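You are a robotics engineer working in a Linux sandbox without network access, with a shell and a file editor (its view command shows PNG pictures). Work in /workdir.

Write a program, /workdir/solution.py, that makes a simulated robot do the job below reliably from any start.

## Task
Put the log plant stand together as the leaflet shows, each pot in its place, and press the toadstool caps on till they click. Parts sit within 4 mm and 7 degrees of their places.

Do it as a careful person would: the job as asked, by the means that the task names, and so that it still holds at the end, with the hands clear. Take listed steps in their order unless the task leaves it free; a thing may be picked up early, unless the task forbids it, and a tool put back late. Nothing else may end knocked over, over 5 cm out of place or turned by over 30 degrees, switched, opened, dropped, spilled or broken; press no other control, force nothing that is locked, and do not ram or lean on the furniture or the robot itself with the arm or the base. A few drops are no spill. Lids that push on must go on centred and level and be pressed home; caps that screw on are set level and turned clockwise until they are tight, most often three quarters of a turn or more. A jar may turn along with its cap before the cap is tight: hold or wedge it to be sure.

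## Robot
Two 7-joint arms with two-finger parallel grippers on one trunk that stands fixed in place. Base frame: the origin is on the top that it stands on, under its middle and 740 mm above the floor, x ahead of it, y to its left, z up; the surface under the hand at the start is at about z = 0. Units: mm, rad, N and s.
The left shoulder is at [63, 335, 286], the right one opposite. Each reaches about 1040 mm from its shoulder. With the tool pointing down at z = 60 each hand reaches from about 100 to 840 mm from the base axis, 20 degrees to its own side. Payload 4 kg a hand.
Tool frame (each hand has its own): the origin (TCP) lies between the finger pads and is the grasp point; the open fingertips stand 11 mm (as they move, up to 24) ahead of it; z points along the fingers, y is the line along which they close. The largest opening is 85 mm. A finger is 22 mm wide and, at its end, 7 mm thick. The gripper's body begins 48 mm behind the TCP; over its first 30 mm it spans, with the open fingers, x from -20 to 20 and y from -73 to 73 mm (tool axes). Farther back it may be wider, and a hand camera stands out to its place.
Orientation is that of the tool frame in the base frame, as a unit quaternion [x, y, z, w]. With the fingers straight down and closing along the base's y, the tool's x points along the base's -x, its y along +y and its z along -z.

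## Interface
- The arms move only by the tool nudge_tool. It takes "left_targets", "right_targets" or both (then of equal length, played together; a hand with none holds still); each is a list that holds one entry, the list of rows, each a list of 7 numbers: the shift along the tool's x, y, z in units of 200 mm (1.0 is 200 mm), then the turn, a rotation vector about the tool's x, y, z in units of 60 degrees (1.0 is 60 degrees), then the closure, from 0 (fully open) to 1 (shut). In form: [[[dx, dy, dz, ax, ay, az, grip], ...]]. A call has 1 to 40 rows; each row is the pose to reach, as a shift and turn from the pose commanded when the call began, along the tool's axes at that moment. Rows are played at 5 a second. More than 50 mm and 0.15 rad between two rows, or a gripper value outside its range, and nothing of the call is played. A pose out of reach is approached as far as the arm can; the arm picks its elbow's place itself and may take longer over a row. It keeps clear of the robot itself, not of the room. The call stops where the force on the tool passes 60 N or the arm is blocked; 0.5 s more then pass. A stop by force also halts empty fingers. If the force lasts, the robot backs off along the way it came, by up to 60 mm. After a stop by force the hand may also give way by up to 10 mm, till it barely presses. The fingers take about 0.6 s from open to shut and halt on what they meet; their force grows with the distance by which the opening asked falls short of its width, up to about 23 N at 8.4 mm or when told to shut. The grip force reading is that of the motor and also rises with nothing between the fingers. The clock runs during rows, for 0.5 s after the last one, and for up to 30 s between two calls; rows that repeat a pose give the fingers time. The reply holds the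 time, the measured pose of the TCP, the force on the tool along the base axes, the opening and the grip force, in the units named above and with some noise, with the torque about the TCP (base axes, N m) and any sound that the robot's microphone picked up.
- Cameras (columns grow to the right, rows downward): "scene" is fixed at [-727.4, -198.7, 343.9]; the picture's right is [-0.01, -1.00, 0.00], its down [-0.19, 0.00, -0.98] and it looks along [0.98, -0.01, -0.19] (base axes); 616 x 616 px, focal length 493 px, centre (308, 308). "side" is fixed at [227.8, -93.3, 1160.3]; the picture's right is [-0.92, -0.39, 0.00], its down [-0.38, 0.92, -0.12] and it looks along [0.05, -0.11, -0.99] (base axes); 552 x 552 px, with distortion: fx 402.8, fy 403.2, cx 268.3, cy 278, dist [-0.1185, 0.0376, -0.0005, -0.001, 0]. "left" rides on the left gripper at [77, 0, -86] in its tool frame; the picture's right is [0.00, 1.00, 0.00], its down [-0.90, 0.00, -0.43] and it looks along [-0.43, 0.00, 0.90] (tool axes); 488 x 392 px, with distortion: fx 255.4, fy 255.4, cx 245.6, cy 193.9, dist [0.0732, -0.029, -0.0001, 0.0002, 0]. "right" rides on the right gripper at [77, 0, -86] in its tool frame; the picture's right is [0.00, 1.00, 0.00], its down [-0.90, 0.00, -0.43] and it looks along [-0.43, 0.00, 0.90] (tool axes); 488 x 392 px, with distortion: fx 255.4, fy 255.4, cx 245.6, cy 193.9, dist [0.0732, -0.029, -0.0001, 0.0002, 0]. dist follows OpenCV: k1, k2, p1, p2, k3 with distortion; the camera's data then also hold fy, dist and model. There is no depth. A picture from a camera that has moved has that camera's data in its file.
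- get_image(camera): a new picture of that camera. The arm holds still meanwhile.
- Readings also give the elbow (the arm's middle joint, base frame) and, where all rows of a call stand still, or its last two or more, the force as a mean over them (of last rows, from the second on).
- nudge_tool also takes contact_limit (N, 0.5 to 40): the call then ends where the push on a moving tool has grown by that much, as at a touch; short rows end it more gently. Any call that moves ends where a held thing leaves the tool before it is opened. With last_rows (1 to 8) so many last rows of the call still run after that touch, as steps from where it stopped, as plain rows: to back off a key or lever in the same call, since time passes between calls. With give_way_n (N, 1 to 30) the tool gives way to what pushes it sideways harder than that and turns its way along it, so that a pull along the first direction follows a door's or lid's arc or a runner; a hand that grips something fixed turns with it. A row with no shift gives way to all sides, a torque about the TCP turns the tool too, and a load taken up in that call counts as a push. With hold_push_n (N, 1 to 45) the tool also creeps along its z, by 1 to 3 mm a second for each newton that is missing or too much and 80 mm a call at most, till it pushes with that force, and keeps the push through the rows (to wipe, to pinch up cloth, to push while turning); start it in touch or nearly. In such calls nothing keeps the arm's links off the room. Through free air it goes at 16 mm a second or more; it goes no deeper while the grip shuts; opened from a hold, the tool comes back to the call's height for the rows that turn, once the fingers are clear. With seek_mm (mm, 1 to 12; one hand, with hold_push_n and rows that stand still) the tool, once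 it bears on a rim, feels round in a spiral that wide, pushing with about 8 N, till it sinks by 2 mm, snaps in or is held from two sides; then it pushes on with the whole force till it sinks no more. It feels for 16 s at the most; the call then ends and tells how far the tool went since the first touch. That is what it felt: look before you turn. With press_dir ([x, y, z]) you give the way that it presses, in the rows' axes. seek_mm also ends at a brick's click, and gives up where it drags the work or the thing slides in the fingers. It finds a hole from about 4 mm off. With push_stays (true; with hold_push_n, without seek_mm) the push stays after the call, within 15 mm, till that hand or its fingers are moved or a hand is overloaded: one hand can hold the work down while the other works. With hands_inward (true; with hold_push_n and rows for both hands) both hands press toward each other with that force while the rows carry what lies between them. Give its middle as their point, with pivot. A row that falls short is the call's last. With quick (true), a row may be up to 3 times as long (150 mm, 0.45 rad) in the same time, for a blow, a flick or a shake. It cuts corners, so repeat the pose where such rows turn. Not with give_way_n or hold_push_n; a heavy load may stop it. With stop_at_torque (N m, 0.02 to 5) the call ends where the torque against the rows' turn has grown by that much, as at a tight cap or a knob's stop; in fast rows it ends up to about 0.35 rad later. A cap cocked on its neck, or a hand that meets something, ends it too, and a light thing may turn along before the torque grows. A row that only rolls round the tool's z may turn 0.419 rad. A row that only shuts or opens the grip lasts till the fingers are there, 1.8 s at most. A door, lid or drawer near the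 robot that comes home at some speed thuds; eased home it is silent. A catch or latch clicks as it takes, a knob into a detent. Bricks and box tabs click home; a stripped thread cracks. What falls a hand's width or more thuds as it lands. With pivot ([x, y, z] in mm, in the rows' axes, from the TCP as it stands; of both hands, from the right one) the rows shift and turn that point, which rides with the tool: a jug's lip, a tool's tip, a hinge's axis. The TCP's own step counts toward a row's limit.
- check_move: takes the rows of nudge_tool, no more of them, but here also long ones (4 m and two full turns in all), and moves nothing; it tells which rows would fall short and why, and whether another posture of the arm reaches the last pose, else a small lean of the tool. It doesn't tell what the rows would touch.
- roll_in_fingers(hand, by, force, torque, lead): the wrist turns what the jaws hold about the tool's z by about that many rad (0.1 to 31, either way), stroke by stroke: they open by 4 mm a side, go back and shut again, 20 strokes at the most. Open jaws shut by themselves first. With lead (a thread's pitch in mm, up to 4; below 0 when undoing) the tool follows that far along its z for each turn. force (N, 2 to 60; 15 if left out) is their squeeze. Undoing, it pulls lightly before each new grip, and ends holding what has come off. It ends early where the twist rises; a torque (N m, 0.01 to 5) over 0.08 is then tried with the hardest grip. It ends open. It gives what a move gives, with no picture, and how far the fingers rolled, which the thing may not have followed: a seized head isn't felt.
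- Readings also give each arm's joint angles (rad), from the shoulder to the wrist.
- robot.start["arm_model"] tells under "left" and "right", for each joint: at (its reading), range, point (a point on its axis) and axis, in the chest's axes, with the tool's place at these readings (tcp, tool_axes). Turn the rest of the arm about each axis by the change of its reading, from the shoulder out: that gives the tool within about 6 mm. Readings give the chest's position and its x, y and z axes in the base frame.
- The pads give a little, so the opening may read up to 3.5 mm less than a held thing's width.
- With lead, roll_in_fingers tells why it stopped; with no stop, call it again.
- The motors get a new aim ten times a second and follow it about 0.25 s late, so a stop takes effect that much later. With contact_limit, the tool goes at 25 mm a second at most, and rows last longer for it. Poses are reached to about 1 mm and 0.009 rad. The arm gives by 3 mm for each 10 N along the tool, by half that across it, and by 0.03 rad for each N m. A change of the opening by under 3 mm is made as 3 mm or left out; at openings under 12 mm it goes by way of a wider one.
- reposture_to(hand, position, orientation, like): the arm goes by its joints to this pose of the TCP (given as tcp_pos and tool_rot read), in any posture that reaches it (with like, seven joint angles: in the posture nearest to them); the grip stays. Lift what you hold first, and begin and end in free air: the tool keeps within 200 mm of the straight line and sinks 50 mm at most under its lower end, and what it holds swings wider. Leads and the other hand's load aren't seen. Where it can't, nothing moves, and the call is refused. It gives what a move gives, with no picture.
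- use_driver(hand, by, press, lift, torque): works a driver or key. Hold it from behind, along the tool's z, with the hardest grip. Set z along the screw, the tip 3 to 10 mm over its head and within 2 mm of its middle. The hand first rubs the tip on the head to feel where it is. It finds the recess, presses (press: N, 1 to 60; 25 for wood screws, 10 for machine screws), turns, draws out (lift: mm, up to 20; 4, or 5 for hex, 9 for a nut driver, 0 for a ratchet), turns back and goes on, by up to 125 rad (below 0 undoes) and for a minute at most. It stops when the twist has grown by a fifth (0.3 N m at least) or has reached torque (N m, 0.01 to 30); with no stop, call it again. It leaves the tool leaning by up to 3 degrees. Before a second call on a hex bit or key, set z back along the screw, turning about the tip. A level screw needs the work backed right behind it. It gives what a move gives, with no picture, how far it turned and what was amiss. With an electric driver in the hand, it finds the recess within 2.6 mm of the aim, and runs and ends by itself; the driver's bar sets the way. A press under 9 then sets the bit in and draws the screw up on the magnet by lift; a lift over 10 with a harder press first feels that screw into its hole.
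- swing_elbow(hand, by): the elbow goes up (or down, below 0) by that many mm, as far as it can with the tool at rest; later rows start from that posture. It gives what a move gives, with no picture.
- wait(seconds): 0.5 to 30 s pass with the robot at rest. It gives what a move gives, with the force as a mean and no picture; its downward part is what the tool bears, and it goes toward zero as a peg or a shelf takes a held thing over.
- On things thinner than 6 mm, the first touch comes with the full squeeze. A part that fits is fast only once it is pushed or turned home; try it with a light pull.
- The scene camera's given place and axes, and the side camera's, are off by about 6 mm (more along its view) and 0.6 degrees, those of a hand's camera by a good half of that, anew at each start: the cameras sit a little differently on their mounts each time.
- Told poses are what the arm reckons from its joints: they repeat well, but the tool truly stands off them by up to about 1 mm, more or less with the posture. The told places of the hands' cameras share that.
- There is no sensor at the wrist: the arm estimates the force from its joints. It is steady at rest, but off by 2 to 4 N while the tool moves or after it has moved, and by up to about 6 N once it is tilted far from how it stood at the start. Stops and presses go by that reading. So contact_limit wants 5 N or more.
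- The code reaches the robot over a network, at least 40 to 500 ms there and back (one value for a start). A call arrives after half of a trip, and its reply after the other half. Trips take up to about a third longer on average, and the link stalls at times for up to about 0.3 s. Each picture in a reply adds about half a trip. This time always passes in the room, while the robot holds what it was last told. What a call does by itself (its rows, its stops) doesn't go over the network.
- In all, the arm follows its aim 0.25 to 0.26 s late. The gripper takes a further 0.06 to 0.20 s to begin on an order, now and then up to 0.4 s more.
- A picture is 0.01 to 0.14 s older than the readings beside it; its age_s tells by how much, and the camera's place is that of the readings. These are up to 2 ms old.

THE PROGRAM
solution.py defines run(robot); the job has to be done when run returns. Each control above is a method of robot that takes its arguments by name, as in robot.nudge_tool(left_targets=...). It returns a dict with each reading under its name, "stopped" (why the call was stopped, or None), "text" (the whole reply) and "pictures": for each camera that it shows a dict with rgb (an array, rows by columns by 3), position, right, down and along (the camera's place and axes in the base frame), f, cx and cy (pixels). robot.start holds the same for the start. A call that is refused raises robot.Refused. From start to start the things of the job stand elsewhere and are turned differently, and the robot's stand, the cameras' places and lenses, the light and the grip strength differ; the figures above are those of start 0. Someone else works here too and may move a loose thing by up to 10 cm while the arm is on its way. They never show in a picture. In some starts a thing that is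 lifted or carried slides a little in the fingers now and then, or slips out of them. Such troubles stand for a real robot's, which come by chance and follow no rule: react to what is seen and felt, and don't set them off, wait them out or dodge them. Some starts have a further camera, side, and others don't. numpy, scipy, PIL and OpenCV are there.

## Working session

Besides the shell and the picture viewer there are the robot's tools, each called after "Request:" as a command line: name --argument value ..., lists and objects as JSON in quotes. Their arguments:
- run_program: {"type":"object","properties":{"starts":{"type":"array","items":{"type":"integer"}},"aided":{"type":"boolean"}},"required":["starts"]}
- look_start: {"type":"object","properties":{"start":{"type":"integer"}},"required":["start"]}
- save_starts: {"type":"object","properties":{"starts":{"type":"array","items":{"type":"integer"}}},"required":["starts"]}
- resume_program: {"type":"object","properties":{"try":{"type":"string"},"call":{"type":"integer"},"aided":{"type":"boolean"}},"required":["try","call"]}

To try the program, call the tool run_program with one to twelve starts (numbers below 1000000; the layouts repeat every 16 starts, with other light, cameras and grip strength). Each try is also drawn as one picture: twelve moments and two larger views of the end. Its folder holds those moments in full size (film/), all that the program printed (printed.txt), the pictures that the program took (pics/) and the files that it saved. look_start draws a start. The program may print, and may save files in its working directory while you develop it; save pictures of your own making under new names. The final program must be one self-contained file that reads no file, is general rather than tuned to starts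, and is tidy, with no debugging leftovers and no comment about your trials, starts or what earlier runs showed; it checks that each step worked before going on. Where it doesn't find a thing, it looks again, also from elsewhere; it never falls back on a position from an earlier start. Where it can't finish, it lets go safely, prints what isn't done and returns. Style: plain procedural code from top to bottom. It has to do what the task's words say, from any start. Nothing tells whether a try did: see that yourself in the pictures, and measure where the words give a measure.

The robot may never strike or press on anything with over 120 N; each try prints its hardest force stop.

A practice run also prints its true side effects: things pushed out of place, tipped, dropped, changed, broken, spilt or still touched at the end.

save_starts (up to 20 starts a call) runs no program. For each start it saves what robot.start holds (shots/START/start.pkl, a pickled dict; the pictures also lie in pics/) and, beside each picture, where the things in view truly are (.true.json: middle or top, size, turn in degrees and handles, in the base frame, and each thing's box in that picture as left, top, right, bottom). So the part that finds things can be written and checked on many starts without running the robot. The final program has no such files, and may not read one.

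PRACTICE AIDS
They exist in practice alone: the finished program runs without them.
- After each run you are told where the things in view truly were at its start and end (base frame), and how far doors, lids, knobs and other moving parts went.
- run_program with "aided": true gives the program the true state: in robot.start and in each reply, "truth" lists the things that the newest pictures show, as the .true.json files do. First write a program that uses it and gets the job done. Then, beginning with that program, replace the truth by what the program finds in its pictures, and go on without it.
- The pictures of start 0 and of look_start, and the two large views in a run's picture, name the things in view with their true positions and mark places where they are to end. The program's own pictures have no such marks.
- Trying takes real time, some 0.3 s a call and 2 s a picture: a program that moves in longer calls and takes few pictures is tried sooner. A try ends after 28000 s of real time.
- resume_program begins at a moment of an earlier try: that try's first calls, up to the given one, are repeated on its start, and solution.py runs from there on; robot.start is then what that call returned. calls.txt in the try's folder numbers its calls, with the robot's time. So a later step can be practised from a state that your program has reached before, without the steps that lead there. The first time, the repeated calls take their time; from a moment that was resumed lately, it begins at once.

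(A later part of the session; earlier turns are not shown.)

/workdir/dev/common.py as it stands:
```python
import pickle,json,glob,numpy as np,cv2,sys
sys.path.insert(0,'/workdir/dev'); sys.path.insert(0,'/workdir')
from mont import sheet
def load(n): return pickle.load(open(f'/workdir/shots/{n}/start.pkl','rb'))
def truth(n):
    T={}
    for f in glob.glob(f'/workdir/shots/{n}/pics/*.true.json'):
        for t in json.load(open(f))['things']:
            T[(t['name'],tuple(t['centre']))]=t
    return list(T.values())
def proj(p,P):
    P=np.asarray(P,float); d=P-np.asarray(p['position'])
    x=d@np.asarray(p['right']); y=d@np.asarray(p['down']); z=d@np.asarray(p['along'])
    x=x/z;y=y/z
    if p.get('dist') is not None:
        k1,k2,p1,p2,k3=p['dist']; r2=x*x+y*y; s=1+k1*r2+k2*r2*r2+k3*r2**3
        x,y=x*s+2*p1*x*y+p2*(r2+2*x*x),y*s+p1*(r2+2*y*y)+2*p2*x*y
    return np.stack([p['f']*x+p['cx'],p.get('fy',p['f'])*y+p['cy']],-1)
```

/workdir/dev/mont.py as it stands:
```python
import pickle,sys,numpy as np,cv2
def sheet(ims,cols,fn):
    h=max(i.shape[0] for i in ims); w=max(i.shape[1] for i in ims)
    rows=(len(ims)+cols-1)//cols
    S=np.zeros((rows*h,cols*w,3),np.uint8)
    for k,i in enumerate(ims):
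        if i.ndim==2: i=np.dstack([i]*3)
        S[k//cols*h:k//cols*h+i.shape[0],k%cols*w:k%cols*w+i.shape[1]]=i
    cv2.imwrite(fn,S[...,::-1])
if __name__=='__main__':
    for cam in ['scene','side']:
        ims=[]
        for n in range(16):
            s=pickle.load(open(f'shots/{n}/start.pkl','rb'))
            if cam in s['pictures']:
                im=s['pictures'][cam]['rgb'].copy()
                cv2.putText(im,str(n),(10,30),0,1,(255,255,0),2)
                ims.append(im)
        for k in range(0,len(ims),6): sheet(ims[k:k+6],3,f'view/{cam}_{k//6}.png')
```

```bash
cd /workdir; ls -R runs/002_start0 | head -40; cut -c1-900 runs/002_start0/printed.txt; cut -c1-300 runs/002_start0/calls.txt
```

```text
runs/002_start0:
calls.txt
film
film.png
pics
printed.txt
solution.py

runs/002_start0/film:
00_0s.png
01_0s.png
02_0s.png
03_9s.png
04_9s.png
05_9s.png
06_9s.png
07_9s.png
08_9s.png
09_9s.png
10_9s.png
11_9s.png

runs/002_start0/pics:
000_left.json
000_left.png
000_right.json
000_right.png
000_scene.json
000_scene.png
000_side.json
000_side.png
007_right.json
007_right.png
['Refused', 'start']
[{'name': 'trunk slab', 'centre': [328.0, -155.0, 22.0], 'size': [236.0, 177.0, 43.0], 'yaw': -45.0, 'tilt': 0, 'foot_top_z': [0.0, 43.0]}, {'name': 'tall log', 'centre': [344.0, 26.0, 60.0], 'size': [37.0, 35.0, 119.0], 'yaw': -74.0, 'tilt': 0, 'foot_top_z': [0.0, 119.0]}, {'name': 'log saucer', 'centre': [295.0, -330.0, 11.0], 'size': [58.0, 58.0, 22.0], 'yaw': -110.0, 'tilt': 0, 'foot_top_z': [0.0, 22.0]}, {'name': 'orange pot', 'centre': [537.0, -198.0, 25.0], 'size': [44.0, 44.0, 50.0], 'yaw': 21.0, 'tilt': 0, 'foot_top_z': [0.0, 50.0]}, {'name': 'medium log', 'centre': [-6.0, 142.0, 42.0], 'size': [37.0, 35.0, 84.0], 'yaw': 146.0, 'tilt': 0, 'foot_top_z': [0.0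, 84.0]}, {'name': 'log saucer', 'centre': [404.0, -348.0, 11.0], 'size': [58.0, 58.0, 22.0], 'yaw': -45.0, 'tilt': 0, 'foot_top_z': [0.0, 22.0]}, {'name': 'white pot', 'centre': [470.0, -549.0, 25.0], 'size': [44.0, 44.0, 50.
go left [400, 250, 400] 9 real 1.42 3.2 [401.2, 249.8, 400.0] [-0.001, 1.0, 0.0, -0.001] None []
time_s: 3.2
left_tcp_pos: [401.2, 249.8, 400.0]
left_tool_rot: [-0.001, 1.0, 0.0, -0.001]
left_ft_force: [-1.4, -2.4, -0.3]
left_wrist_torque: [0.4, -0.1, 0.08]
left_finger_gap: 85.3
left_finger_force: 0.1
left_joint angles: [0.082, 0.093, -0.162, 1.464, 0.016, 1.587, 2.896]
left_elbow: [98.0, 332.2, 704.9]
right_tcp_pos: [435.7, -537.3, 311.7]
right_tool_rot: [-0.001, 1.0, 0.001, 0.0]
right_ft_force: [0.5, -0.4, -0.1]
right_wrist_torque: [0.1, 0.21, 0.05]
right_finger_gap: 85.3
right_finger_force: 0.2
right_joint angles: [-0.073, 0.318, 0.606, 1.508, -0.183, 1.374, -2.45]
right_elbow: [194.1, -346.0, 684.0]
left joints allow a turn about the tool's z of: [0.175, -5.934]
chest position: [-0.0, -0.2, 285.9]
chest axes: [[1.0, 0.0, 0.0], [0.0, 1.0, 0.0], [0.0, 0.0, 1.0]]
dict_keys(['stopped', 'text', 'time_s', 'left_tcp_pos', 'left_tool_rot', 'left_ft_force', 'left_wrist_torque', 'left_finger_gap', 'left_finger_force', 'left_joint angles', 'left_elbow', 'right_tcp_pos', 'right_tool_rot', 'right_ft_force', 'right_wrist_torque', 'right_finger_gap', 'right_finger_force', 'right_joint angles', 'right_elbow', "left joints allow a turn about the tool's z of", 'chest position', 'chest axes', 'truth', 'pictures'])
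{'stopped': None, 'text': "right hand would fall short: row 1 (row 1: the arm would meet the robot's body; short by 193.0 mm and 0.0 rad; no clear posture reaches the last pose from here; it does with the tool turned by [-0.262, 0.0, 0.0] rad about the base axes)", 'right hand would fall short': "row 1 (row 1: the arm would meet the robot's body; short by 193.0 mm and 0.0 rad; no clear posture reaches the last pose from here; it does with the tool turned by [-0.262, 0.0, 0.0] rad about the base axes)", 'truth': [{'name': 'trunk slab', 'centre': [328.0, -155.0, 22.0], 'size': [236.0, 177.0, 43.0], 'yaw': -45.0, 'tilt': 0, 'foot_top_z': [0.0, 43.0]}, {'name': 'tall log', 'centre': [344.0, 26.0, 60.0], 'size': [37.0, 35.0, 119.0], 'yaw': -74.0, 'tilt': 0, 'foot_top_z': [0.0, 119.0]}, {'name': 'log saucer', 'centre': [295.0, -330.0, 11.0], 'size': [58.0, 58.0, 22.0], 'yaw': -110.0, 'tilt': 0
{'stopped': None, 'text': "right hand would fall short: row 15, 16, 17, 18, 19 (row 15: the arm would meet the robot's body; short by 36.0 mm and 0.0 rad; no clear posture reaches the last pose from here; it does with the tool turned by [-0.262, 0.0, 0.0] rad about the base axes)", 'right hand would fall short': "row 15, 16, 17, 18, 19 (row 15: the arm would meet the robot's body; short by 36.0 mm and 0.0 rad; no clear posture reaches the last pose from here; it does with the tool turned by [-0.262, 0.0, 0.0] rad about the base axes)", 'truth': [{'name': 'trunk slab', 'centre': [328.0, -155.0, 22.0], 'size': [236.0, 177.0, 43.0], 'yaw': -45.0, 'tilt': 0, 'foot_top_z': [0.0, 43.0]}, {'name': 'tall log', 'centre': [344.0, 26.0, 60.0], 'size': [37.0, 35.0, 119.0], 'yaw': -74.0, 'tilt': 0, 'foot_top_z': [0.0, 119.0]}, {'name': 'log saucer', 'centre': [295.0, -330.0, 11.0], 'size': [58.0, 58.
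{'stopped': None, 'text': 'every row is in reach', 'every row is in reach': '', 'truth': [{'name': 'trunk slab', 'centre': [328.0, -155.0, 22.0], 'size': [236.0, 177.0, 43.0], 'yaw': -45.0, 'tilt': 0, 'foot_top_z': [0.0, 43.0]}, {'name': 'tall log', 'centre': [344.0, 26.0, 60.0], 'size': [37.0, 35.0, 119.0], 'yaw': -74.0, 'tilt': 0, 'foot_top_z': [0.0, 119.0]}, {'name': 'log saucer', 'centre': [295.0, -330.0, 11.0], 'size': [58.0, 58.0, 22.0], 'yaw': -110.0, 'tilt': 0, 'foot_top_z': [0.0, 22.0]}, {'name': 'orange pot', 'centre': [537.0, -198.0, 25.0], 'size': [44.0, 44.0, 50.0], 'yaw': 21.0, 'tilt': 0, 'foot_top_z': [0.0, 50.0]}, {'name': 'medium log', 'centre': [-6.0, 142.0, 42.0], 'size': [37.0, 35.0, 84.0], 'yaw': 146.0, 'tilt': 0, 'foot_top_z': [0.0, 84.0]}, {'name': 'log saucer', 'centre': [404.0, -348.0, 11.0], 'size': [58.0, 58.0, 22.0], 'yaw': -45.0, 'tilt': 0, 'foot_top_z': [0.0
go right [328, -155, 300] 10 real 1.97 8.8 [328.1, -154.8, 300.1] [-0.001, 1.0, -0.002, 0.003] None []
Traceback (most recent call last):
  File "solution.py", line 30, in run
    t=time.time(); r=robot.get_image(camera='right'); out.append(r); print('pic',round(time.time()-t,2),r['time_s'])
                                                                                                        ~^^^^^^^^^^
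KeyError: 'time_s'
1 3.2 s nudge_tool
2 3.5 s check_move
3 3.9 s check_move
4 4.2 s check_move
5 8.8 s nudge_tool
6 9.1 s get_image
```

```bash
cd /workdir; cat > dev/exlib.py <<'E'
import numpy as np, pickle, time, cv2
from scipy.spatial.transform import Rotation as Rot

def down(yaw,tilt=0):
    return Rot.from_euler('z',yaw).as_matrix()@np.diag([-1.,1,-1])@Rot.from_euler('y',tilt).as_matrix()
S={}; CMD={}; LOG=[]; GRIP={'left':0,'right':0}
def init(robot):
    S['r']=robot.start; S['robot']=robot
    for h in ('left','right'): sync(h)
def sync(hand):
    r=S['r']; CMD[hand]=(np.array(r[hand+'_tcp_pos']),Rot.from_quat(r[hand+'_tool_rot']).as_matrix())
def rows(hand,p,R,g,step=40):
    p0,R0=CMD[hand]
    d=R0.T@(np.array(p)-p0); w=Rot.from_matrix(R0.T@R).as_rotvec()
    n=int(max(1,np.ceil(np.linalg.norm(d)/step),np.ceil(np.linalg.norm(w)/.13)))
    return [[float(x) for x in [*(d*k/n/200),*(w*k/n/np.radians(60)),g]] for k in range(1,n+1)]
def show(hand,r,tag=''):
    extra=[l for l in r['text'].split('\n') if not l.startswith(('time_s','left_','right_','chest','left joints','right joints'))]
    print(tag,hand,r['time_s'],r[hand+'_tcp_pos'],r[hand+'_tool_rot'],'F',r[hand+'_ft_force'],'T',r[hand+'_wrist_torque'],'gap',r[hand+'_finger_gap'],r[hand+'_finger_force'],r['stopped'],extra)
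def go(hand,p=None,R=None,g=None,step=40,hold=0,**kw):
    if p is None: p=CMD[hand][0]
    if R is None: R=CMD[hand][1]
    if g is None: g=GRIP[hand]
    GRIP[hand]=g
    rr=rows(hand,p,R,g,step); rr+=[rr[-1]]*hold
    r=S['robot'].nudge_tool(**{hand+'_targets':[rr]},**kw); S['r']=r
    CMD[hand]=(np.array(p,float),R)
    if r['stopped'] or kw: sync(hand)
    show(hand,r,f'go {np.round(p,1).tolist()}')
    return r
def pic(cam,tag=''):
    r=S['robot'].get_image(camera=cam); p=r['pictures'][cam]
    LOG.append(dict(pic=p,cam=cam,tag=tag,read={k:v for k,v in S['r'].items() if k!='pictures'},truth=r.get('truth')))
    pickle.dump(LOG,open('log.pkl','wb'))
    return r
E
cat > dev/e1.py <<'E'
def run(robot):
    init(robot)
    go('left',[400,250,400],down(0))
    for p,R in [([328,-155,300],down(0)),([328,-155,160],down(0)),([328,-155,90],down(0)),([328,-155,90],down(1.2)),([404,-348,110],down(0)),([404,-348,45],down(0)),([404,-348,110],down(0)),([470,-549,110],down(0)),([470,-549,25],down(0)),([470,-549,200],down(0)),([201,-1,200],down(0.5)),([201,-1,40],down(0.5)),([201,-1,200],down(0.5)),([285,131,200],down(0.5)),([285,131,50],down(0.5)),([285,131,200],down(0.5)),([344,26,200],down(0.5)),([344,26,120],down(0.5))]:
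        go('right',p,R)
        if p[2] not in (200,110): r=pic('right')
    print(r['text'],r.keys())
E
cat dev/exlib.py dev/e1.py > solution.py
```

```text
(no output)
```

Request:
run_program --starts '[0]'

```text
start 0: the program ran to its end; ended at 46 s after 28 calls; force stops 0; side effects: none; picture: runs/003_start0/film.png
truly, at the start (base frame, mm): trunk slab middle [328.0, -155.0, 22.0], turned -45.0 degrees; tall log middle [344.0, 26.0, 60.0], turned -74.0 degrees; log saucer middle [295.0, -330.0, 11.0], turned -110.0 degrees; orange pot middle [537.0, -198.0, 25.0], turned 21.0 degrees; medium log middle [-6.0, 142.0, 42.0], turned 146.0 degrees; log saucer middle [404.0, -348.0, 11.0], turned -45.0 degrees; white pot middle [470.0, -549.0, 25.0], turned 44.0 degrees; short log middle [113.0, 184.0, 25.0], turned -134.0 degrees; log saucer middle [352.0, -474.0, 11.0], turned -14.0 degrees; blue pot middle [499.0, -297.0, 25.0], turned -47.0 degrees; toadstool stalk middle [285.0, 131.0, 22.0], turned 140.0 degrees; toadstool stalk middle [456.0, -57.0, 22.0], turned 43.0 degrees; toadstool cap middle [278.0, 52.0, 10.0], turned 56.0 degrees; toadstool cap middle [201.0, -1.0, 10.0], turned -153.0 degrees; plant stand leaflet middle [570.0, 23.0, 133.0], turned -45.0 degrees
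truly, at the end (base frame, mm): trunk slab middle [328.0, -155.0, 22.0], turned -45.0 degrees; tall log middle [344.0, 26.0, 60.0], turned -74.0 degrees; log saucer middle [295.0, -330.0, 11.0], turned -110.0 degrees; orange pot middle [537.0, -198.0, 25.0], turned 21.0 degrees; medium log middle [-6.0, 142.0, 42.0], turned 146.0 degrees; log saucer middle [404.0, -348.0, 11.0], turned -45.0 degrees; white pot middle [470.0, -549.0, 25.0], turned 44.0 degrees; short log middle [113.0, 184.0, 25.0], turned -134.0 degrees; log saucer middle [352.0, -474.0, 11.0], turned -14.0 degrees; blue pot middle [499.0, -297.0, 25.0], turned -47.0 degrees; toadstool stalk middle [285.0, 131.0, 22.0], turned 140.0 degrees; toadstool stalk middle [456.0, -57.0, 22.0], turned 43.0 degrees; toadstool cap middle [278.0, 52.0, 10.0], turned 56.0 degrees; toadstool cap middle [201.0, -1.0, 10.0], turned -153.0 degrees; plant stand leaflet middle [570.0, 23.0, 133.0], turned -45.0 degrees
39, 0.0] gap 85.3 0.0 None []
go [328, -155, 160] right 10.1 [328.3, -155.6, 159.4] [0.0, 1.0, 0.0, -0.001] F [-0.9, 0.6, 0.6] T [-0.12, -0.12, 0.11] gap 85.3 0.1 None []
go [328, -155, 90] right 11.7 [327.8, -155.6, 89.8] [0.0, 1.0, 0.0, 0.0] F [1.3, 0.1, 0.5] T [0.0, 0.22, 0.16] gap 85.3 0.1 None []
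go [328, -155, 90] right 15.0 [328.6, -154.8, 89.9] [-0.566, 0.825, 0.001, -0.001] F [-0.5, -0.4, 1.0] T [0.03, -0.1, 0.05] gap 85.3 0.1 None []
go [404, -348, 110] right 18.3 [403.4, -348.6, 109.9] [0.002, 1.0, 0.001, -0.002] F [-1.6, 1.7, 1.9] T [-0.42, -0.08, -0.03] gap 85.3 0.0 None []
go [404, -348, 45] right 19.5 [403.8, -348.6, 45.1] [0.001, 1.0, 0.0, -0.002] F [-1.3, -1.0, 3.2] T [0.25, -0.33, 0.07] gap 85.3 0.0 None []
go [404, -348, 110] right 21.1 [403.9, -347.6, 110.8] [0.001, 1.0, 0.001, 0.001] F [0.0, 0.4, -0.4] T [-0.11, 0.0, -0.08] gap 85.3 0.0 None []
go [470, -549, 110] right 23.1 [469.6, -550.1, 109.9] [0.001, 1.0, 0.002, -0.003] F [-1.6, 0.2, 1.9] T [-0.01, -0.18, 0.11] gap 85.3 0.1 None []
go [470, -549, 25] right 24.7 [469.1, -549.3, 25.1] [0.001, 1.0, 0.0, -0.002] F [0.1, -0.6, 3.6] T [0.06, 0.03, 0.05] gap 85.3 0.2 None []
go [470, -549, 200] right 27.2 [469.5, -549.7, 200.1] [0.001, 1.0, 0.0, -0.001] F [-1.4, -1.7, 2.4] T [0.24, -0.24, -0.02] gap 85.3 0.0 None []
go [201, -1, 200] right 32.4 [202.3, -1.7, 200.3] [-0.247, 0.969, 0.001, 0.0] F [-0.3, -1.2, 0.6] T [0.11, -0.1, -0.02] gap 85.3 0.0 None []
go [201, -1, 40] right 34.7 [201.7, -0.3, 40.1] [-0.247, 0.969, 0.0, 0.0] F [-1.3, -1.6, 1.1] T [0.34, -0.06, 0.06] gap 85.3 0.0 None []
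go [201, -1, 200] right 36.8 [201.3, -0.6, 200.1] [-0.248, 0.969, 0.001, 0.001] F [1.2, -0.9, -0.4] T [0.15, 0.15, -0.01] gap 85.3 0.1 None []
go [285, 131, 200] right 38.4 [285.7, 131.5, 199.9] [-0.247, 0.969, -0.002, -0.001] F [-0.8, -0.4, 1.2] T [-0.09, -0.21, 0.04] gap 85.3 0.0 None []
go [285, 131, 50] right 40.0 [285.6, 131.5, 49.8] [-0.247, 0.969, 0.0, -0.001] F [-0.6, -0.7, 1.9] T [0.04, -0.14, 0.02] gap 85.3 0.1 None []
go [285, 131, 200] right 42.2 [285.7, 131.3, 200.3] [-0.248, 0.969, 0.001, 0.0] F [-0.2, -1.3, 2.2] T [0.19, -0.03, -0.02] gap 85.3 0.1 None []
go [344, 26, 200] right 43.8 [344.2, 26.2, 199.9] [-0.247, 0.969, 0.003, -0.001] F [-0.5, 0.7, 0.1] T [0.01, 0.13, -0.05] gap 85.3 0.1 None []
go [344, 26, 120] right 45.7 [344.3, 27.1, 120.2] [-0.248, 0.969, 0.0, 0.0] F [0.8, -1.9, 0.3] T [0.29, -0.01, 0.04] gap 85.3 0.1 None []
taken dict_keys(['stopped', 'text', 'taken', 'pictures'])
```

```bash
cd /workdir; ls runs/003_start0; python3 - <<'E'
import sys; sys.path.insert(0,'dev')
from common import *
L=pickle.load(open('runs/003_start0/log.pkl','rb'))
print(len(L))
sheet([l['pic']['rgb'] for l in L],3,'view/a.png')
E
```

```text
calls.txt
film
film.png
log.pkl
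pics
printed.txt
solution.py
9
```

View /workdir/view/a.png

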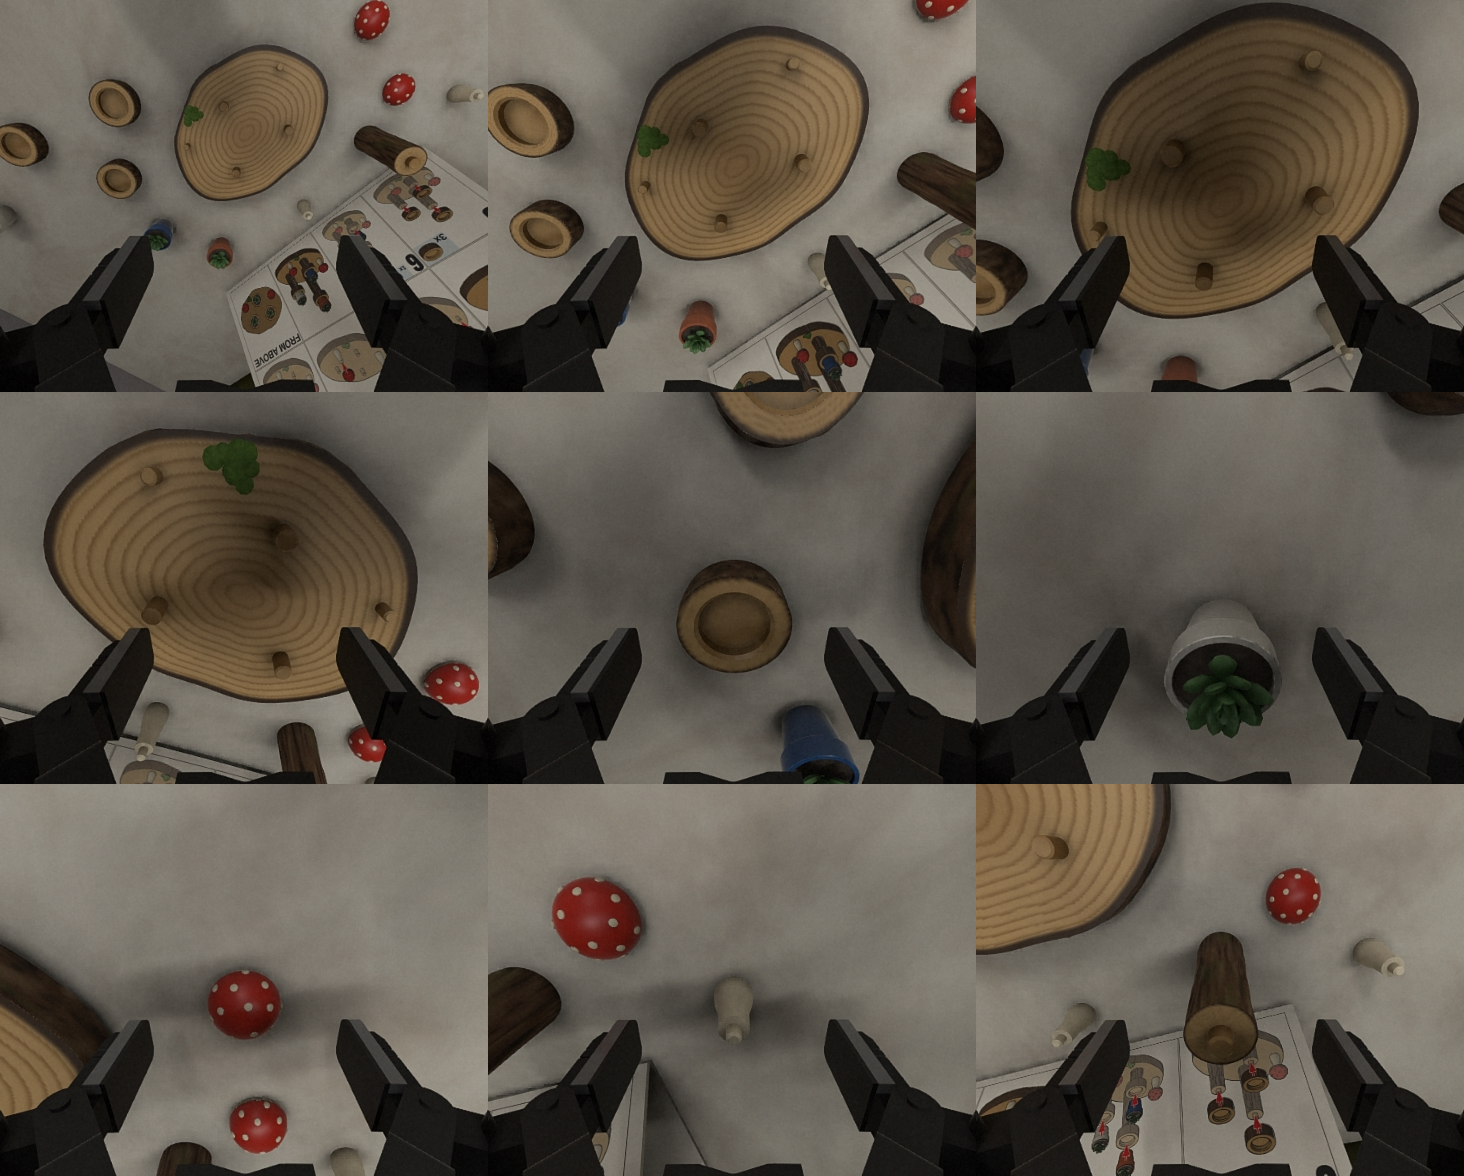

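```bash
cd /workdir; cat > dev/e2.py <<'E'
def run(robot):
    init(robot)
    go('left',[400,100,420],down(0))
    RL=np.array([[0,0,-1],[1,0,0],[0,-1,0.]]).T
    r=robot.reposture_to(hand='left',position=[330,-20,420],orientation=Rot.from_matrix(RL).as_quat().tolist()); S['r']=r; sync('left'); show('left',r,'rep'); print(r['left_joint angles'],r['left_elbow'])
    for name,xy,z,yaw in [('saucer',(404,-348),24,0),('pot',(470,-549),46,0),('cap',(201,-1),26,0.5),('stalk',(285,131),28,.5),('log',(344,26),105,.5)]:
        if name=='cap': pass
        near=xy[1]>-100
        if near:
            go('left',[330,280,480])
        go('right',[*xy,260],down(yaw),0); go('right',[*xy,z+50]); pic('right',name+'_above'); go('right',[*xy,z],g=0.15); go('right',g=1,hold=4); pic('right',name+'_held0')
        go('right',[*xy,260]); go('right',[330,-110,345],down(np.pi/2)); pic('right',name+'_held')
        if near: go('left',[330,-20,420])
        pic('left',name+'_side')
        go('right',[330,-120,400],down(np.pi/2,-0.8)); pic('left',name+'_below')
        go('right',[330,-120,345],down(np.pi/2))
        if near: go('left',[330,280,480])
        go('right',[*xy,260],down(yaw)); go('right',[*xy,z+1]); go('right',g=0.15,hold=3); go('right',[*xy,260])
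    go('right',[330,-190,345],down(np.pi/2),0); go('left',[330,-20,420]); pic('left','hand')
    go('right',[330,-190,290],down(0),0); pic('left','hand2')
    go('right',g=0.6,hold=3); pic('left','hand3')
E
cat dev/exlib.py dev/e2.py > solution.py; echo "print()" > /dev/null
```

```text
(no output)
```

Request:
run_program --starts '[0]'

```text
start 0: the program ran to its end; ended at 177 s after 103 calls; force stops 0; side effects: none; picture: runs/004_start0/film.png
truly, at the start (base frame, mm): trunk slab middle [328.0, -155.0, 22.0], turned -45.0 degrees; tall log middle [344.0, 26.0, 60.0], turned -74.0 degrees; log saucer middle [295.0, -330.0, 11.0], turned -110.0 degrees; orange pot middle [537.0, -198.0, 25.0], turned 21.0 degrees; medium log middle [-6.0, 142.0, 42.0], turned 146.0 degrees; log saucer middle [404.0, -348.0, 11.0], turned -45.0 degrees; white pot middle [470.0, -549.0, 25.0], turned 44.0 degrees; short log middle [113.0, 184.0, 25.0], turned -134.0 degrees; log saucer middle [352.0, -474.0, 11.0], turned -14.0 degrees; blue pot middle [499.0, -297.0, 25.0], turned -47.0 degrees; toadstool stalk middle [285.0, 131.0, 22.0], turned 140.0 degrees; toadstool stalk middle [456.0, -57.0, 22.0], turned 43.0 degrees; toadstool cap middle [278.0, 52.0, 10.0], turned 56.0 degrees; toadstool cap middle [201.0, -1.0, 10.0], turned -153.0 degrees; plant stand leaflet middle [570.0, 23.0, 133.0], turned -45.0 degrees
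truly, at the end (base frame, mm): trunk slab middle [328.0, -155.0, 22.0], turned -45.0 degrees; tall log middle [344.0, 26.0, 60.0], turned -74.0 degrees; log saucer middle [295.0, -330.0, 11.0], turned -110.0 degrees; orange pot middle [537.0, -198.0, 25.0], turned 21.0 degrees; medium log middle [-6.0, 142.0, 42.0], turned 146.0 degrees; log saucer middle [413.0, -434.0, 11.0], turned -47.0 degrees; white pot middle [471.0, -549.0, 25.0], turned 43.0 degrees; short log middle [113.0, 184.0, 25.0], turned -134.0 degrees; log saucer middle [352.0, -474.0, 11.0], turned -14.0 degrees; blue pot middle [499.0, -297.0, 25.0], turned -47.0 degrees; toadstool stalk middle [285.0, 131.0, 22.0], turned 140.0 degrees; toadstool stalk middle [456.0, -57.0, 22.0], turned 43.0 degrees; toadstool cap middle [278.0, 52.0, 10.0], turned 56.0 degrees; toadstool cap middle [201.0, -2.0, 10.0], turned -153.0 degrees
rdest press of base, trunk or arm so far: 70 N', 'stops so far: 10', 'stopped in row 2 (left hand): the arm was blocked (hand on something outside); the commanded pose is now the measured one']
go [344, 26, 260] right 160.9 [290.1, -112.7, 377.0] [-0.242, 0.955, -0.166, -0.04] F [-0.4, -0.5, 4.0] T [0.38, -0.01, 0.2] gap 0.0 16.3 None ['the left upper arm leant on something, up to 19 N', 'hardest press of base, trunk or arm so far: 70 N', 'stops so far: 10']
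go [344, 26, 106] right 162.5 [290.3, -164.2, 232.3] [-0.243, 0.955, -0.165, -0.041] F [-0.5, 1.4, 2.2] T [0.06, 0.08, 0.18] gap 0.0 17.0 None ['the left upper arm leant on something, up to 18 N', 'hardest press of base, trunk or arm so far: 70 N', 'stops so far: 10']
go [344.0, 26.0, 106.0] right 164.7 [290.1, -164.0, 232.4] [-0.243, 0.955, -0.165, -0.039] F [-0.5, 1.2, 2.1] T [0.11, 0.12, 0.21] gap 72.4 0.1 None ['the left upper arm leant on something, up to 10 N', 'hardest press of base, trunk or arm so far: 70 N', 'stops so far: 10']
go [344, 26, 260] right 166.3 [289.6, -112.2, 378.0] [-0.243, 0.955, -0.164, -0.038] F [0.9, -0.7, 0.8] T [0.42, 0.2, -0.02] gap 72.4 0.2 None ['the left upper arm leant on something, up to 14 N', 'hardest press of base, trunk or arm so far: 70 N', 'stops so far: 10']
go [330, -190, 345] right 168.9 [275.2, -287.3, 529.9] [0.698, -0.696, 0.123, 0.115] F [1.8, -1.4, -0.6] T [0.26, 0.4, -0.05] gap 85.3 0.0 None ['the left upper arm leant on something, up to 23 N', 'hardest press of base, trunk or arm so far: 70 N', 'stops so far: 10']
go [330, -20, 420] left 170.5 [267.8, 85.3, 457.8] [0.734, 0.1, -0.235, 0.63] F [0.1, -0.4, 0.3] T [-0.15, -0.04, 0.07] gap 85.3 0.1 stopped in row 2 (left hand): the arm was blocked (upper arm on something outside); the commanded pose is now the measured one ['the left upper arm leant on something, up to 55 N', 'hardest press of base, trunk or arm so far: 70 N', 'stops so far: 11', 'stopped in row 2 (left hand): the arm was blocked (upper arm on something outside); the commanded pose is now the measured one']
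go [330, -190, 290] right 174.3 [275.5, -305.6, 478.0] [0.002, 0.986, -0.168, 0.004] F [-0.7, -1.2, 2.2] T [0.39, 0.05, 0.33] gap 85.3 0.1 None ['hardest press of base, trunk or arm so far: 70 N', 'stops so far: 11']
go [330.0, -190.0, 290.0] right 176.8 [275.7, -305.6, 477.9] [0.0, 0.986, -0.169, 0.004] F [-0.5, -1.1, 2.1] T [0.31, 0.08, 0.32] gap 34.3 0.1 None ['hardest press of base, trunk or arm so far: 70 N', 'stops so far: 11']
```

```bash
cd /workdir; cut -c1-330 runs/004_start0/printed.txt | head -32; python3 - <<'E'
import sys; sys.path.insert(0,'dev')
from common import *
L=pickle.load(open('runs/004_start0/log.pkl','rb'))
print([l['tag'] for l in L])
sheet([l['pic']['rgb'] for l in L[:12]],4,'view/a.png')
E
```

```text
go [400, 100, 420] left 2.0 [399.8, 99.7, 419.8] [-0.001, 1.0, 0.0, 0.0] F [-0.7, -1.0, 0.6] T [0.25, -0.04, 0.0] gap 85.3 0.1 None []
rep left 10.2 [311.1, -4.8, 527.0] [0.69, 0.142, -0.194, 0.683] F [-4.2, 1.8, 0.8] T [-0.15, -0.12, 0.6] gap 85.3 0.1 stopped (left hand): the arm was blocked (upper arm on something outside); the commanded pose is now the measured one ['the left upper arm leant on something, up to 70 N', 'hardest press of base, trunk or arm so 
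[1.93, -0.515, 1.407, 2.173, -1.382, 0.92, 0.094] [141.1, 514.9, 654.9]
go [404, -348, 260] right 12.1 [403.5, -347.6, 260.4] [-0.001, 1.0, 0.0, 0.0] F [0.1, -0.9, -0.1] T [0.22, -0.01, 0.04] gap 85.3 0.0 None ['hardest press of base, trunk or arm so far: 70 N', 'stops so far: 1']
go [404, -348, 74] right 13.9 [403.9, -348.1, 74.3] [0.0, 1.0, -0.001, -0.001] F [1.8, -2.0, 0.7] T [0.31, 0.3, 0.06] gap 85.3 0.1 None ['hardest press of base, trunk or arm so far: 70 N', 'stops so far: 1']
go [404, -348, 24] right 15.6 [403.8, -348.1, 23.4] [-0.001, 1.0, -0.001, -0.002] F [-1.7, -1.5, 3.1] T [0.17, -0.2, 0.21] gap 72.1 0.1 None ['hardest press of base, trunk or arm so far: 70 N', 'stops so far: 1']
go [404.0, -348.0, 24.0] right 18.2 [403.6, -348.1, 23.9] [0.0, 1.0, 0.0, 0.0] F [-1.5, -1.0, 2.3] T [0.02, -0.17, 0.14] gap 0.0 18.7 None ['hardest press of base, trunk or arm so far: 70 N', 'stops so far: 1']
go [404, -348, 260] right 20.8 [403.3, -348.6, 260.5] [0.0, 1.0, 0.001, 0.001] F [-1.8, 0.9, 0.5] T [-0.13, -0.25, 0.0] gap 0.0 18.6 None ['hardest press of base, trunk or arm so far: 70 N', 'stops so far: 1']
go [330, -110, 345] right 24.2 [329.9, -109.3, 344.3] [0.708, -0.706, 0.001, -0.001] F [1.1, -2.1, 0.5] T [0.43, 0.01, -0.01] gap 0.0 18.2 None ['hardest press of base, trunk or arm so far: 70 N', 'stops so far: 1']
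go [330, -120, 400] right 27.4 [330.6, -119.1, 400.1] [0.653, -0.65, -0.274, -0.276] F [-1.0, -1.2, 0.0] T [-0.04, -0.23, -0.48] gap 0.0 18.9 None ['hardest press of base, trunk or arm so far: 70 N', 'stops so far: 1']
go [330, -120, 345] right 30.0 [331.1, -119.4, 344.9] [-0.706, 0.708, 0.0, -0.001] F [-0.7, 0.9, 1.5] T [-0.15, 0.05, 0.1] gap 0.0 18.4 None ['hardest press of base, trunk or arm so far: 70 N', 'stops so far: 1']
go [404, -348, 260] right 33.4 [404.1, -348.8, 259.9] [0.0, 1.0, 0.0, -0.003] F [-0.1, 0.8, 0.0] T [-0.08, 0.18, 0.07] gap 0.0 18.6 None ['hardest press of base, trunk or arm so far: 70 N', 'stops so far: 1']
go [404, -348, 25] right 35.4 [403.8, -348.6, 24.7] [-0.001, 1.0, -0.002, -0.003] F [-0.6, -2.2, 3.2] T [0.29, 0.05, 0.15] gap 0.0 17.9 None ['hardest press of base, trunk or arm so far: 70 N', 'stops so far: 1']
go [404.0, -348.0, 25.0] right 37.6 [403.8, -348.5, 25.2] [-0.001, 1.0, -0.002, -0.002] F [-0.5, -2.4, 3.4] T [0.38, 0.0, 0.04] gap 72.4 0.0 None ['hardest press of base, trunk or arm so far: 70 N', 'stops so far: 1']
go [404, -348, 260] right 39.8 [403.4, -347.6, 259.9] [-0.001, 1.0, -0.001, -0.001] F [-0.2, -0.2, 1.2] T [0.11, -0.06, -0.07] gap 72.4 0.1 None ['hardest press of base, trunk or arm so far: 70 N', 'stops so far: 1']
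go [470, -549, 260] right 41.9 [469.4, -549.3, 260.0] [-0.001, 1.0, 0.0, -0.002] F [-0.3, 0.4, 1.3] T [-0.02, 0.11, 0.06] gap 85.3 0.0 None ['hardest press of base, trunk or arm so far: 70 N', 'stops so far: 1']
go [470, -549, 96] right 43.7 [469.5, -549.2, 96.3] [-0.001, 1.0, -0.001, -0.002] F [0.5, 0.1, 0.9] T [0.16, 0.15, 0.01] gap 85.3 0.1 None ['hardest press of base, trunk or arm so far: 70 N', 'stops so far: 1']
go [470, -549, 46] right 45.9 [469.8, -549.3, 46.5] [-0.001, 1.0, -0.001, -0.002] F [0.3, -0.4, 1.0] T [0.04, 0.05, 0.1] gap 72.4 0.0 None ['hardest press of base, trunk or arm so far: 70 N', 'stops so far: 1']
go [470.0, -549.0, 46.0] right 48.1 [470.0, -549.4, 46.8] [-0.001, 1.0, -0.002, -0.001] F [0.2, -0.5, 1.2] T [0.1, 0.13, 0.11] gap 44.0 23.2 None ['hardest press of base, trunk or arm so far: 70 N', 'stops so far: 1']
go [470, -549, 260] right 50.6 [469.2, -548.9, 260.2] [-0.001, 1.0, -0.001, -0.002] F [-2.3, -1.2, 0.5] T [0.17, -0.25, 0.04] gap 44.0 23.2 None ['hardest press of base, trunk or arm so far: 70 N', 'stops so far: 1']
go [330, -110, 345] right 54.0 [330.2, -108.9, 344.0] [0.708, -0.706, -0.001, 0.0] F [2.3, -1.2, 0.2] T [0.13, 0.16, 0.07] gap 44.0 22.7 None ['hardest press of base, trunk or arm so far: 70 N', 'stops so far: 1']
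go [330, -120, 400] right 57.1 [330.7, -119.5, 400.1] [0.652, -0.651, -0.275, -0.274] F [-1.5, -0.3, 0.1] T [-0.24, -0.23, -0.54] gap 44.0 22.7 None ['hardest press of base, trunk or arm so far: 70 N', 'stops so far: 1']
go [330, -120, 345] right 59.8 [330.7, -119.6, 344.7] [-0.706, 0.708, 0.0, -0.001] F [1.0, -2.0, -0.3] T [0.28, 0.23, 0.13] gap 44.0 22.8 None ['hardest press of base, trunk or arm so far: 70 N', 'stops so far: 1']
go [470, -549, 260] right 63.9 [469.8, -548.6, 261.1] [0.001, 1.0, -0.003, -0.002] F [0.4, -0.1, 1.7] T [-0.06, 0.11, -0.02] gap 44.0 22.8 None ['hardest press of base, trunk or arm so far: 70 N', 'stops so far: 1']
go [470, -549, 47] right 65.9 [469.4, -549.0, 47.7] [0.001, 1.0, -0.001, 0.0] F [0.3, -0.6, 0.1] T [0.11, 0.18, -0.01] gap 44.0 22.9 None ['hardest press of base, trunk or arm so far: 70 N', 'stops so far: 1']
go [470.0, -549.0, 47.0] right 68.7 [470.4, -549.5, 48.1] [0.0, 1.0, -0.001, 0.0] F [0.1, -0.9, 0.4] T [0.07, 0.16, -0.04] gap 72.9 0.0 None ['hardest press of base, trunk or arm so far: 70 N', 'stops so far: 1']
go [470, -549, 260] right 70.7 [469.8, -548.7, 260.4] [0.0, 1.0, -0.001, 0.001] F [0.2, -0.4, 1.7] T [0.15, 0.07, 0.06] gap 72.9 0.2 None ['hardest press of base, trunk or arm so far: 70 N', 'stops so far: 1']
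go [330, 280, 480] left 72.3 [305.8, 76.5, 508.3] [0.694, 0.136, -0.197, 0.679] F [-2.5, 2.6, 2.4] T [0.15, 0.05, 0.23] gap 85.3 0.1 stopped in row 4 (left hand): the arm was blocked; the commanded pose is now the measured one ['the left wrist leant on something, up to 40 N', 'hardest press of base, trunk or arm so far: 70 N', '
go [201, -1, 260] right 78.4 [201.4, -1.0, 260.5] [-0.248, 0.969, 0.0, 0.001] F [-1.0, -0.8, 0.8] T [0.1, -0.13, -0.11] gap 84.8 0.0 None ['the left wrist leant on something, up to 9 N', 'hardest press of base, trunk or arm so far: 70 N', 'stops so far: 2']
go [201, -1, 76] right 81.0 [201.4, -0.6, 76.1] [-0.247, 0.969, -0.001, 0.001] F [-1.5, -0.8, 1.9] T [0.12, -0.22, 0.22] gap 84.8 0.1 None ['the left wrist leant on something, up to 7 N', 'hardest press of base, trunk or arm so far: 70 N', 'stops so far: 2']
go [201, -1, 26] right 82.6 [201.2, -1.3, 25.3] [-0.247, 0.969, -0.001, 0.001] F [-1.2, -1.6, 3.0] T [0.15, -0.06, 0.16] gap 72.9 0.0 None ['hardest press of base, trunk or arm so far: 70 N', 'stops so far: 2']
go [201.0, -1.0, 26.0] right 85.0 [200.9, -0.4, 25.7] [-0.247, 0.969, 0.0, 0.001] F [-0.6, -1.0, 2.1] T [0.27, -0.11, 0.02] gap 37.5 21.9 None ['hardest press of base, trunk or arm so far: 70 N', 'stops so far: 2']
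['saucer_above', 'saucer_held0', 'saucer_held', 'saucer_side', 'saucer_below', 'pot_above', 'pot_held0', 'pot_held', 'pot_side', 'pot_below', 'cap_above', 'cap_held0', 'cap_held', 'cap_side', 'cap_below', 'stalk_above', 'stalk_held0', 'stalk_held', 'stalk_side', 'stalk_below', 'log_above', 'log_held0', 'log_held', 'log_side', 'log_below', 'hand', 'hand2', 'hand3']
```

View /workdir/runs/004_start0/film.png

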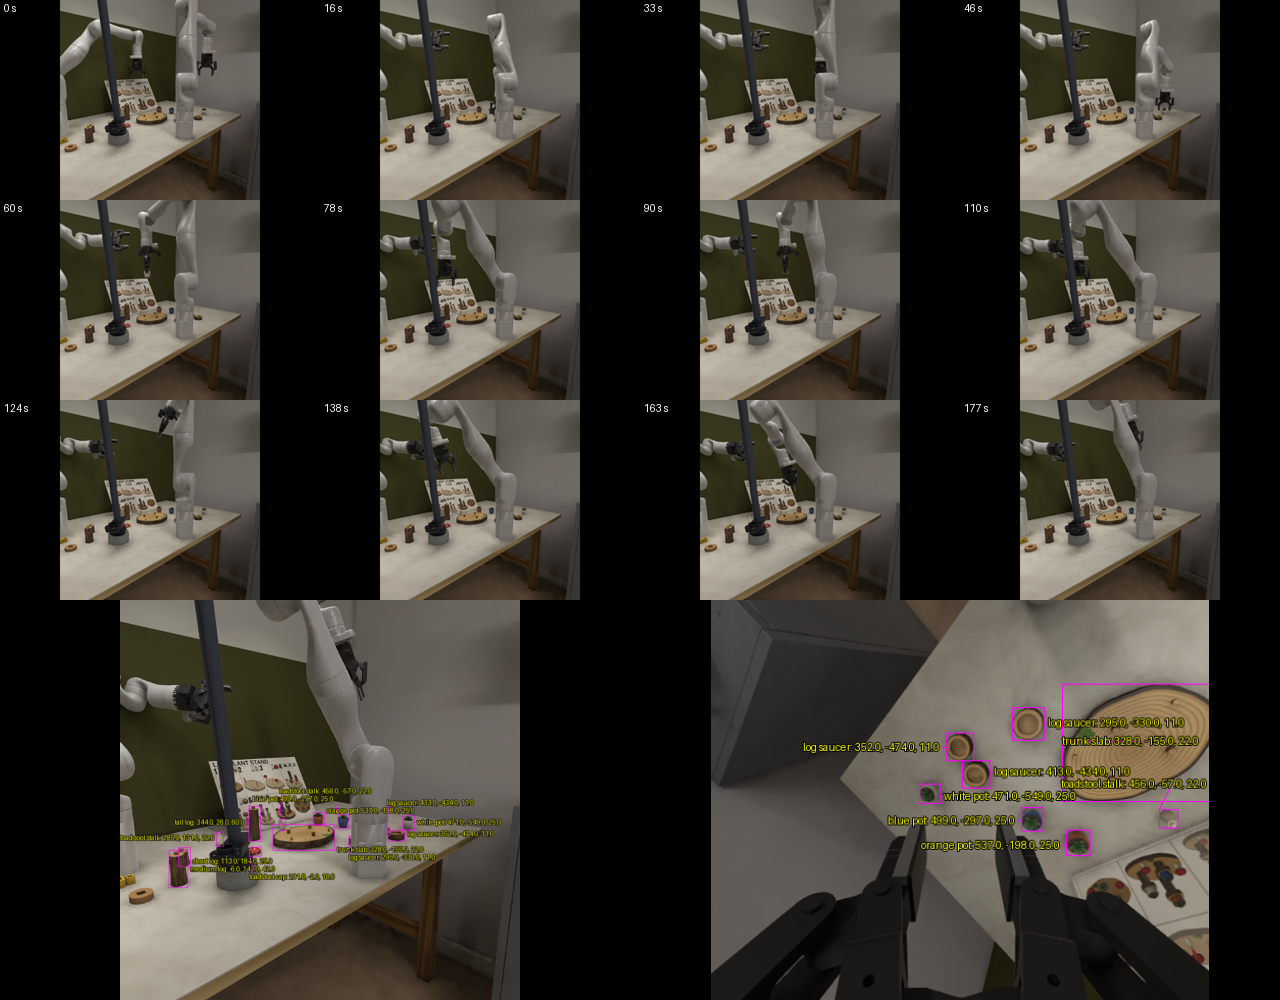

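```bash
cd /workdir; python3 - <<'E'
import sys; sys.path.insert(0,'dev')
from common import *
# top-down orthophoto in leaflet frame (u along the leaflet, v toward the wall), origin = robot base
ims=[]
for n in [0,1,2,3,4,5,6,7,8,9,10,11,12,13,14,15]:
    s=load(n); T=truth(n); L=[t for t in T if 'leaflet' in t['name']][0]
    a=np.radians(-45 if abs(L['yaw']+45)<10 else -90); ex=np.array([np.cos(a),np.sin(a),0]); ey=np.array([-np.sin(a),np.cos(a),0])
    u=np.arange(-500,1000,3.); v=np.arange(800,-400,-3.)
    P=u[None,:,None]*ex+v[:,None,None]*ey
    p=s['pictures']['side']; uv=proj(p,P).astype(np.float32)
    im=cv2.remap(p['rgb'],uv[...,0],uv[...,1],cv2.INTER_LINEAR)
    def px(q): q=np.array([q[0],q[1],0]); return (int((q@ex+500)/3),int((800-q@ey)/3))
    for vv in range(-300,800,100):
        cv2.line(im,(0,int((800-vv)/3)),(12,int((800-vv)/3)),(255,255,0),1); cv2.putText(im,str(vv),(14,int((800-vv)/3)+4),0,.35,(255,255,0),1)
    for uu in range(-400,1000,200):
        cv2.line(im,(int((uu+500)/3),390),(int((uu+500)/3),400),(255,255,0),1); cv2.putText(im,str(uu),(int((uu+500)/3)-10,386),0,.35,(255,255,0),1)
    for q in [(0,0),(60,330),(60,-330)]: cv2.circle(im,px(q),15,(0,255,255),1)
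    c=np.array(L['centre']); b=np.radians(L['yaw']); fx=np.array([np.cos(b),np.sin(b),0]); fy=np.array([-np.sin(b),np.cos(b),0])
    cv2.polylines(im,[np.array([px(c+i*210*fx+j*96.5*fy) for i,j in [(-1,-1),(1,-1),(1,1),(-1,1)]])],True,(255,0,255),1)
    cv2.putText(im,str(n),(450,30),0,1,(255,255,0),2); ims.append(im)
    print(n,'leaflet u,v',round(c@ex),round(c@ey))
sheet(ims,4,'view/a.png')
E
```

```text
0 leaflet u,v 387 419
1 leaflet u,v 235 625
2 leaflet u,v 247 421
3 leaflet u,v 310 426
4 leaflet u,v 303 412
5 leaflet u,v 274 320
6 leaflet u,v 390 324
7 leaflet u,v 284 419
8 leaflet u,v 340 374
9 leaflet u,v 390 324
10 leaflet u,v 290 624
11 leaflet u,v 290 424
12 leaflet u,v 268 421
13 leaflet u,v 307 419
14 leaflet u,v 293 412
15 leaflet u,v 344 330
```

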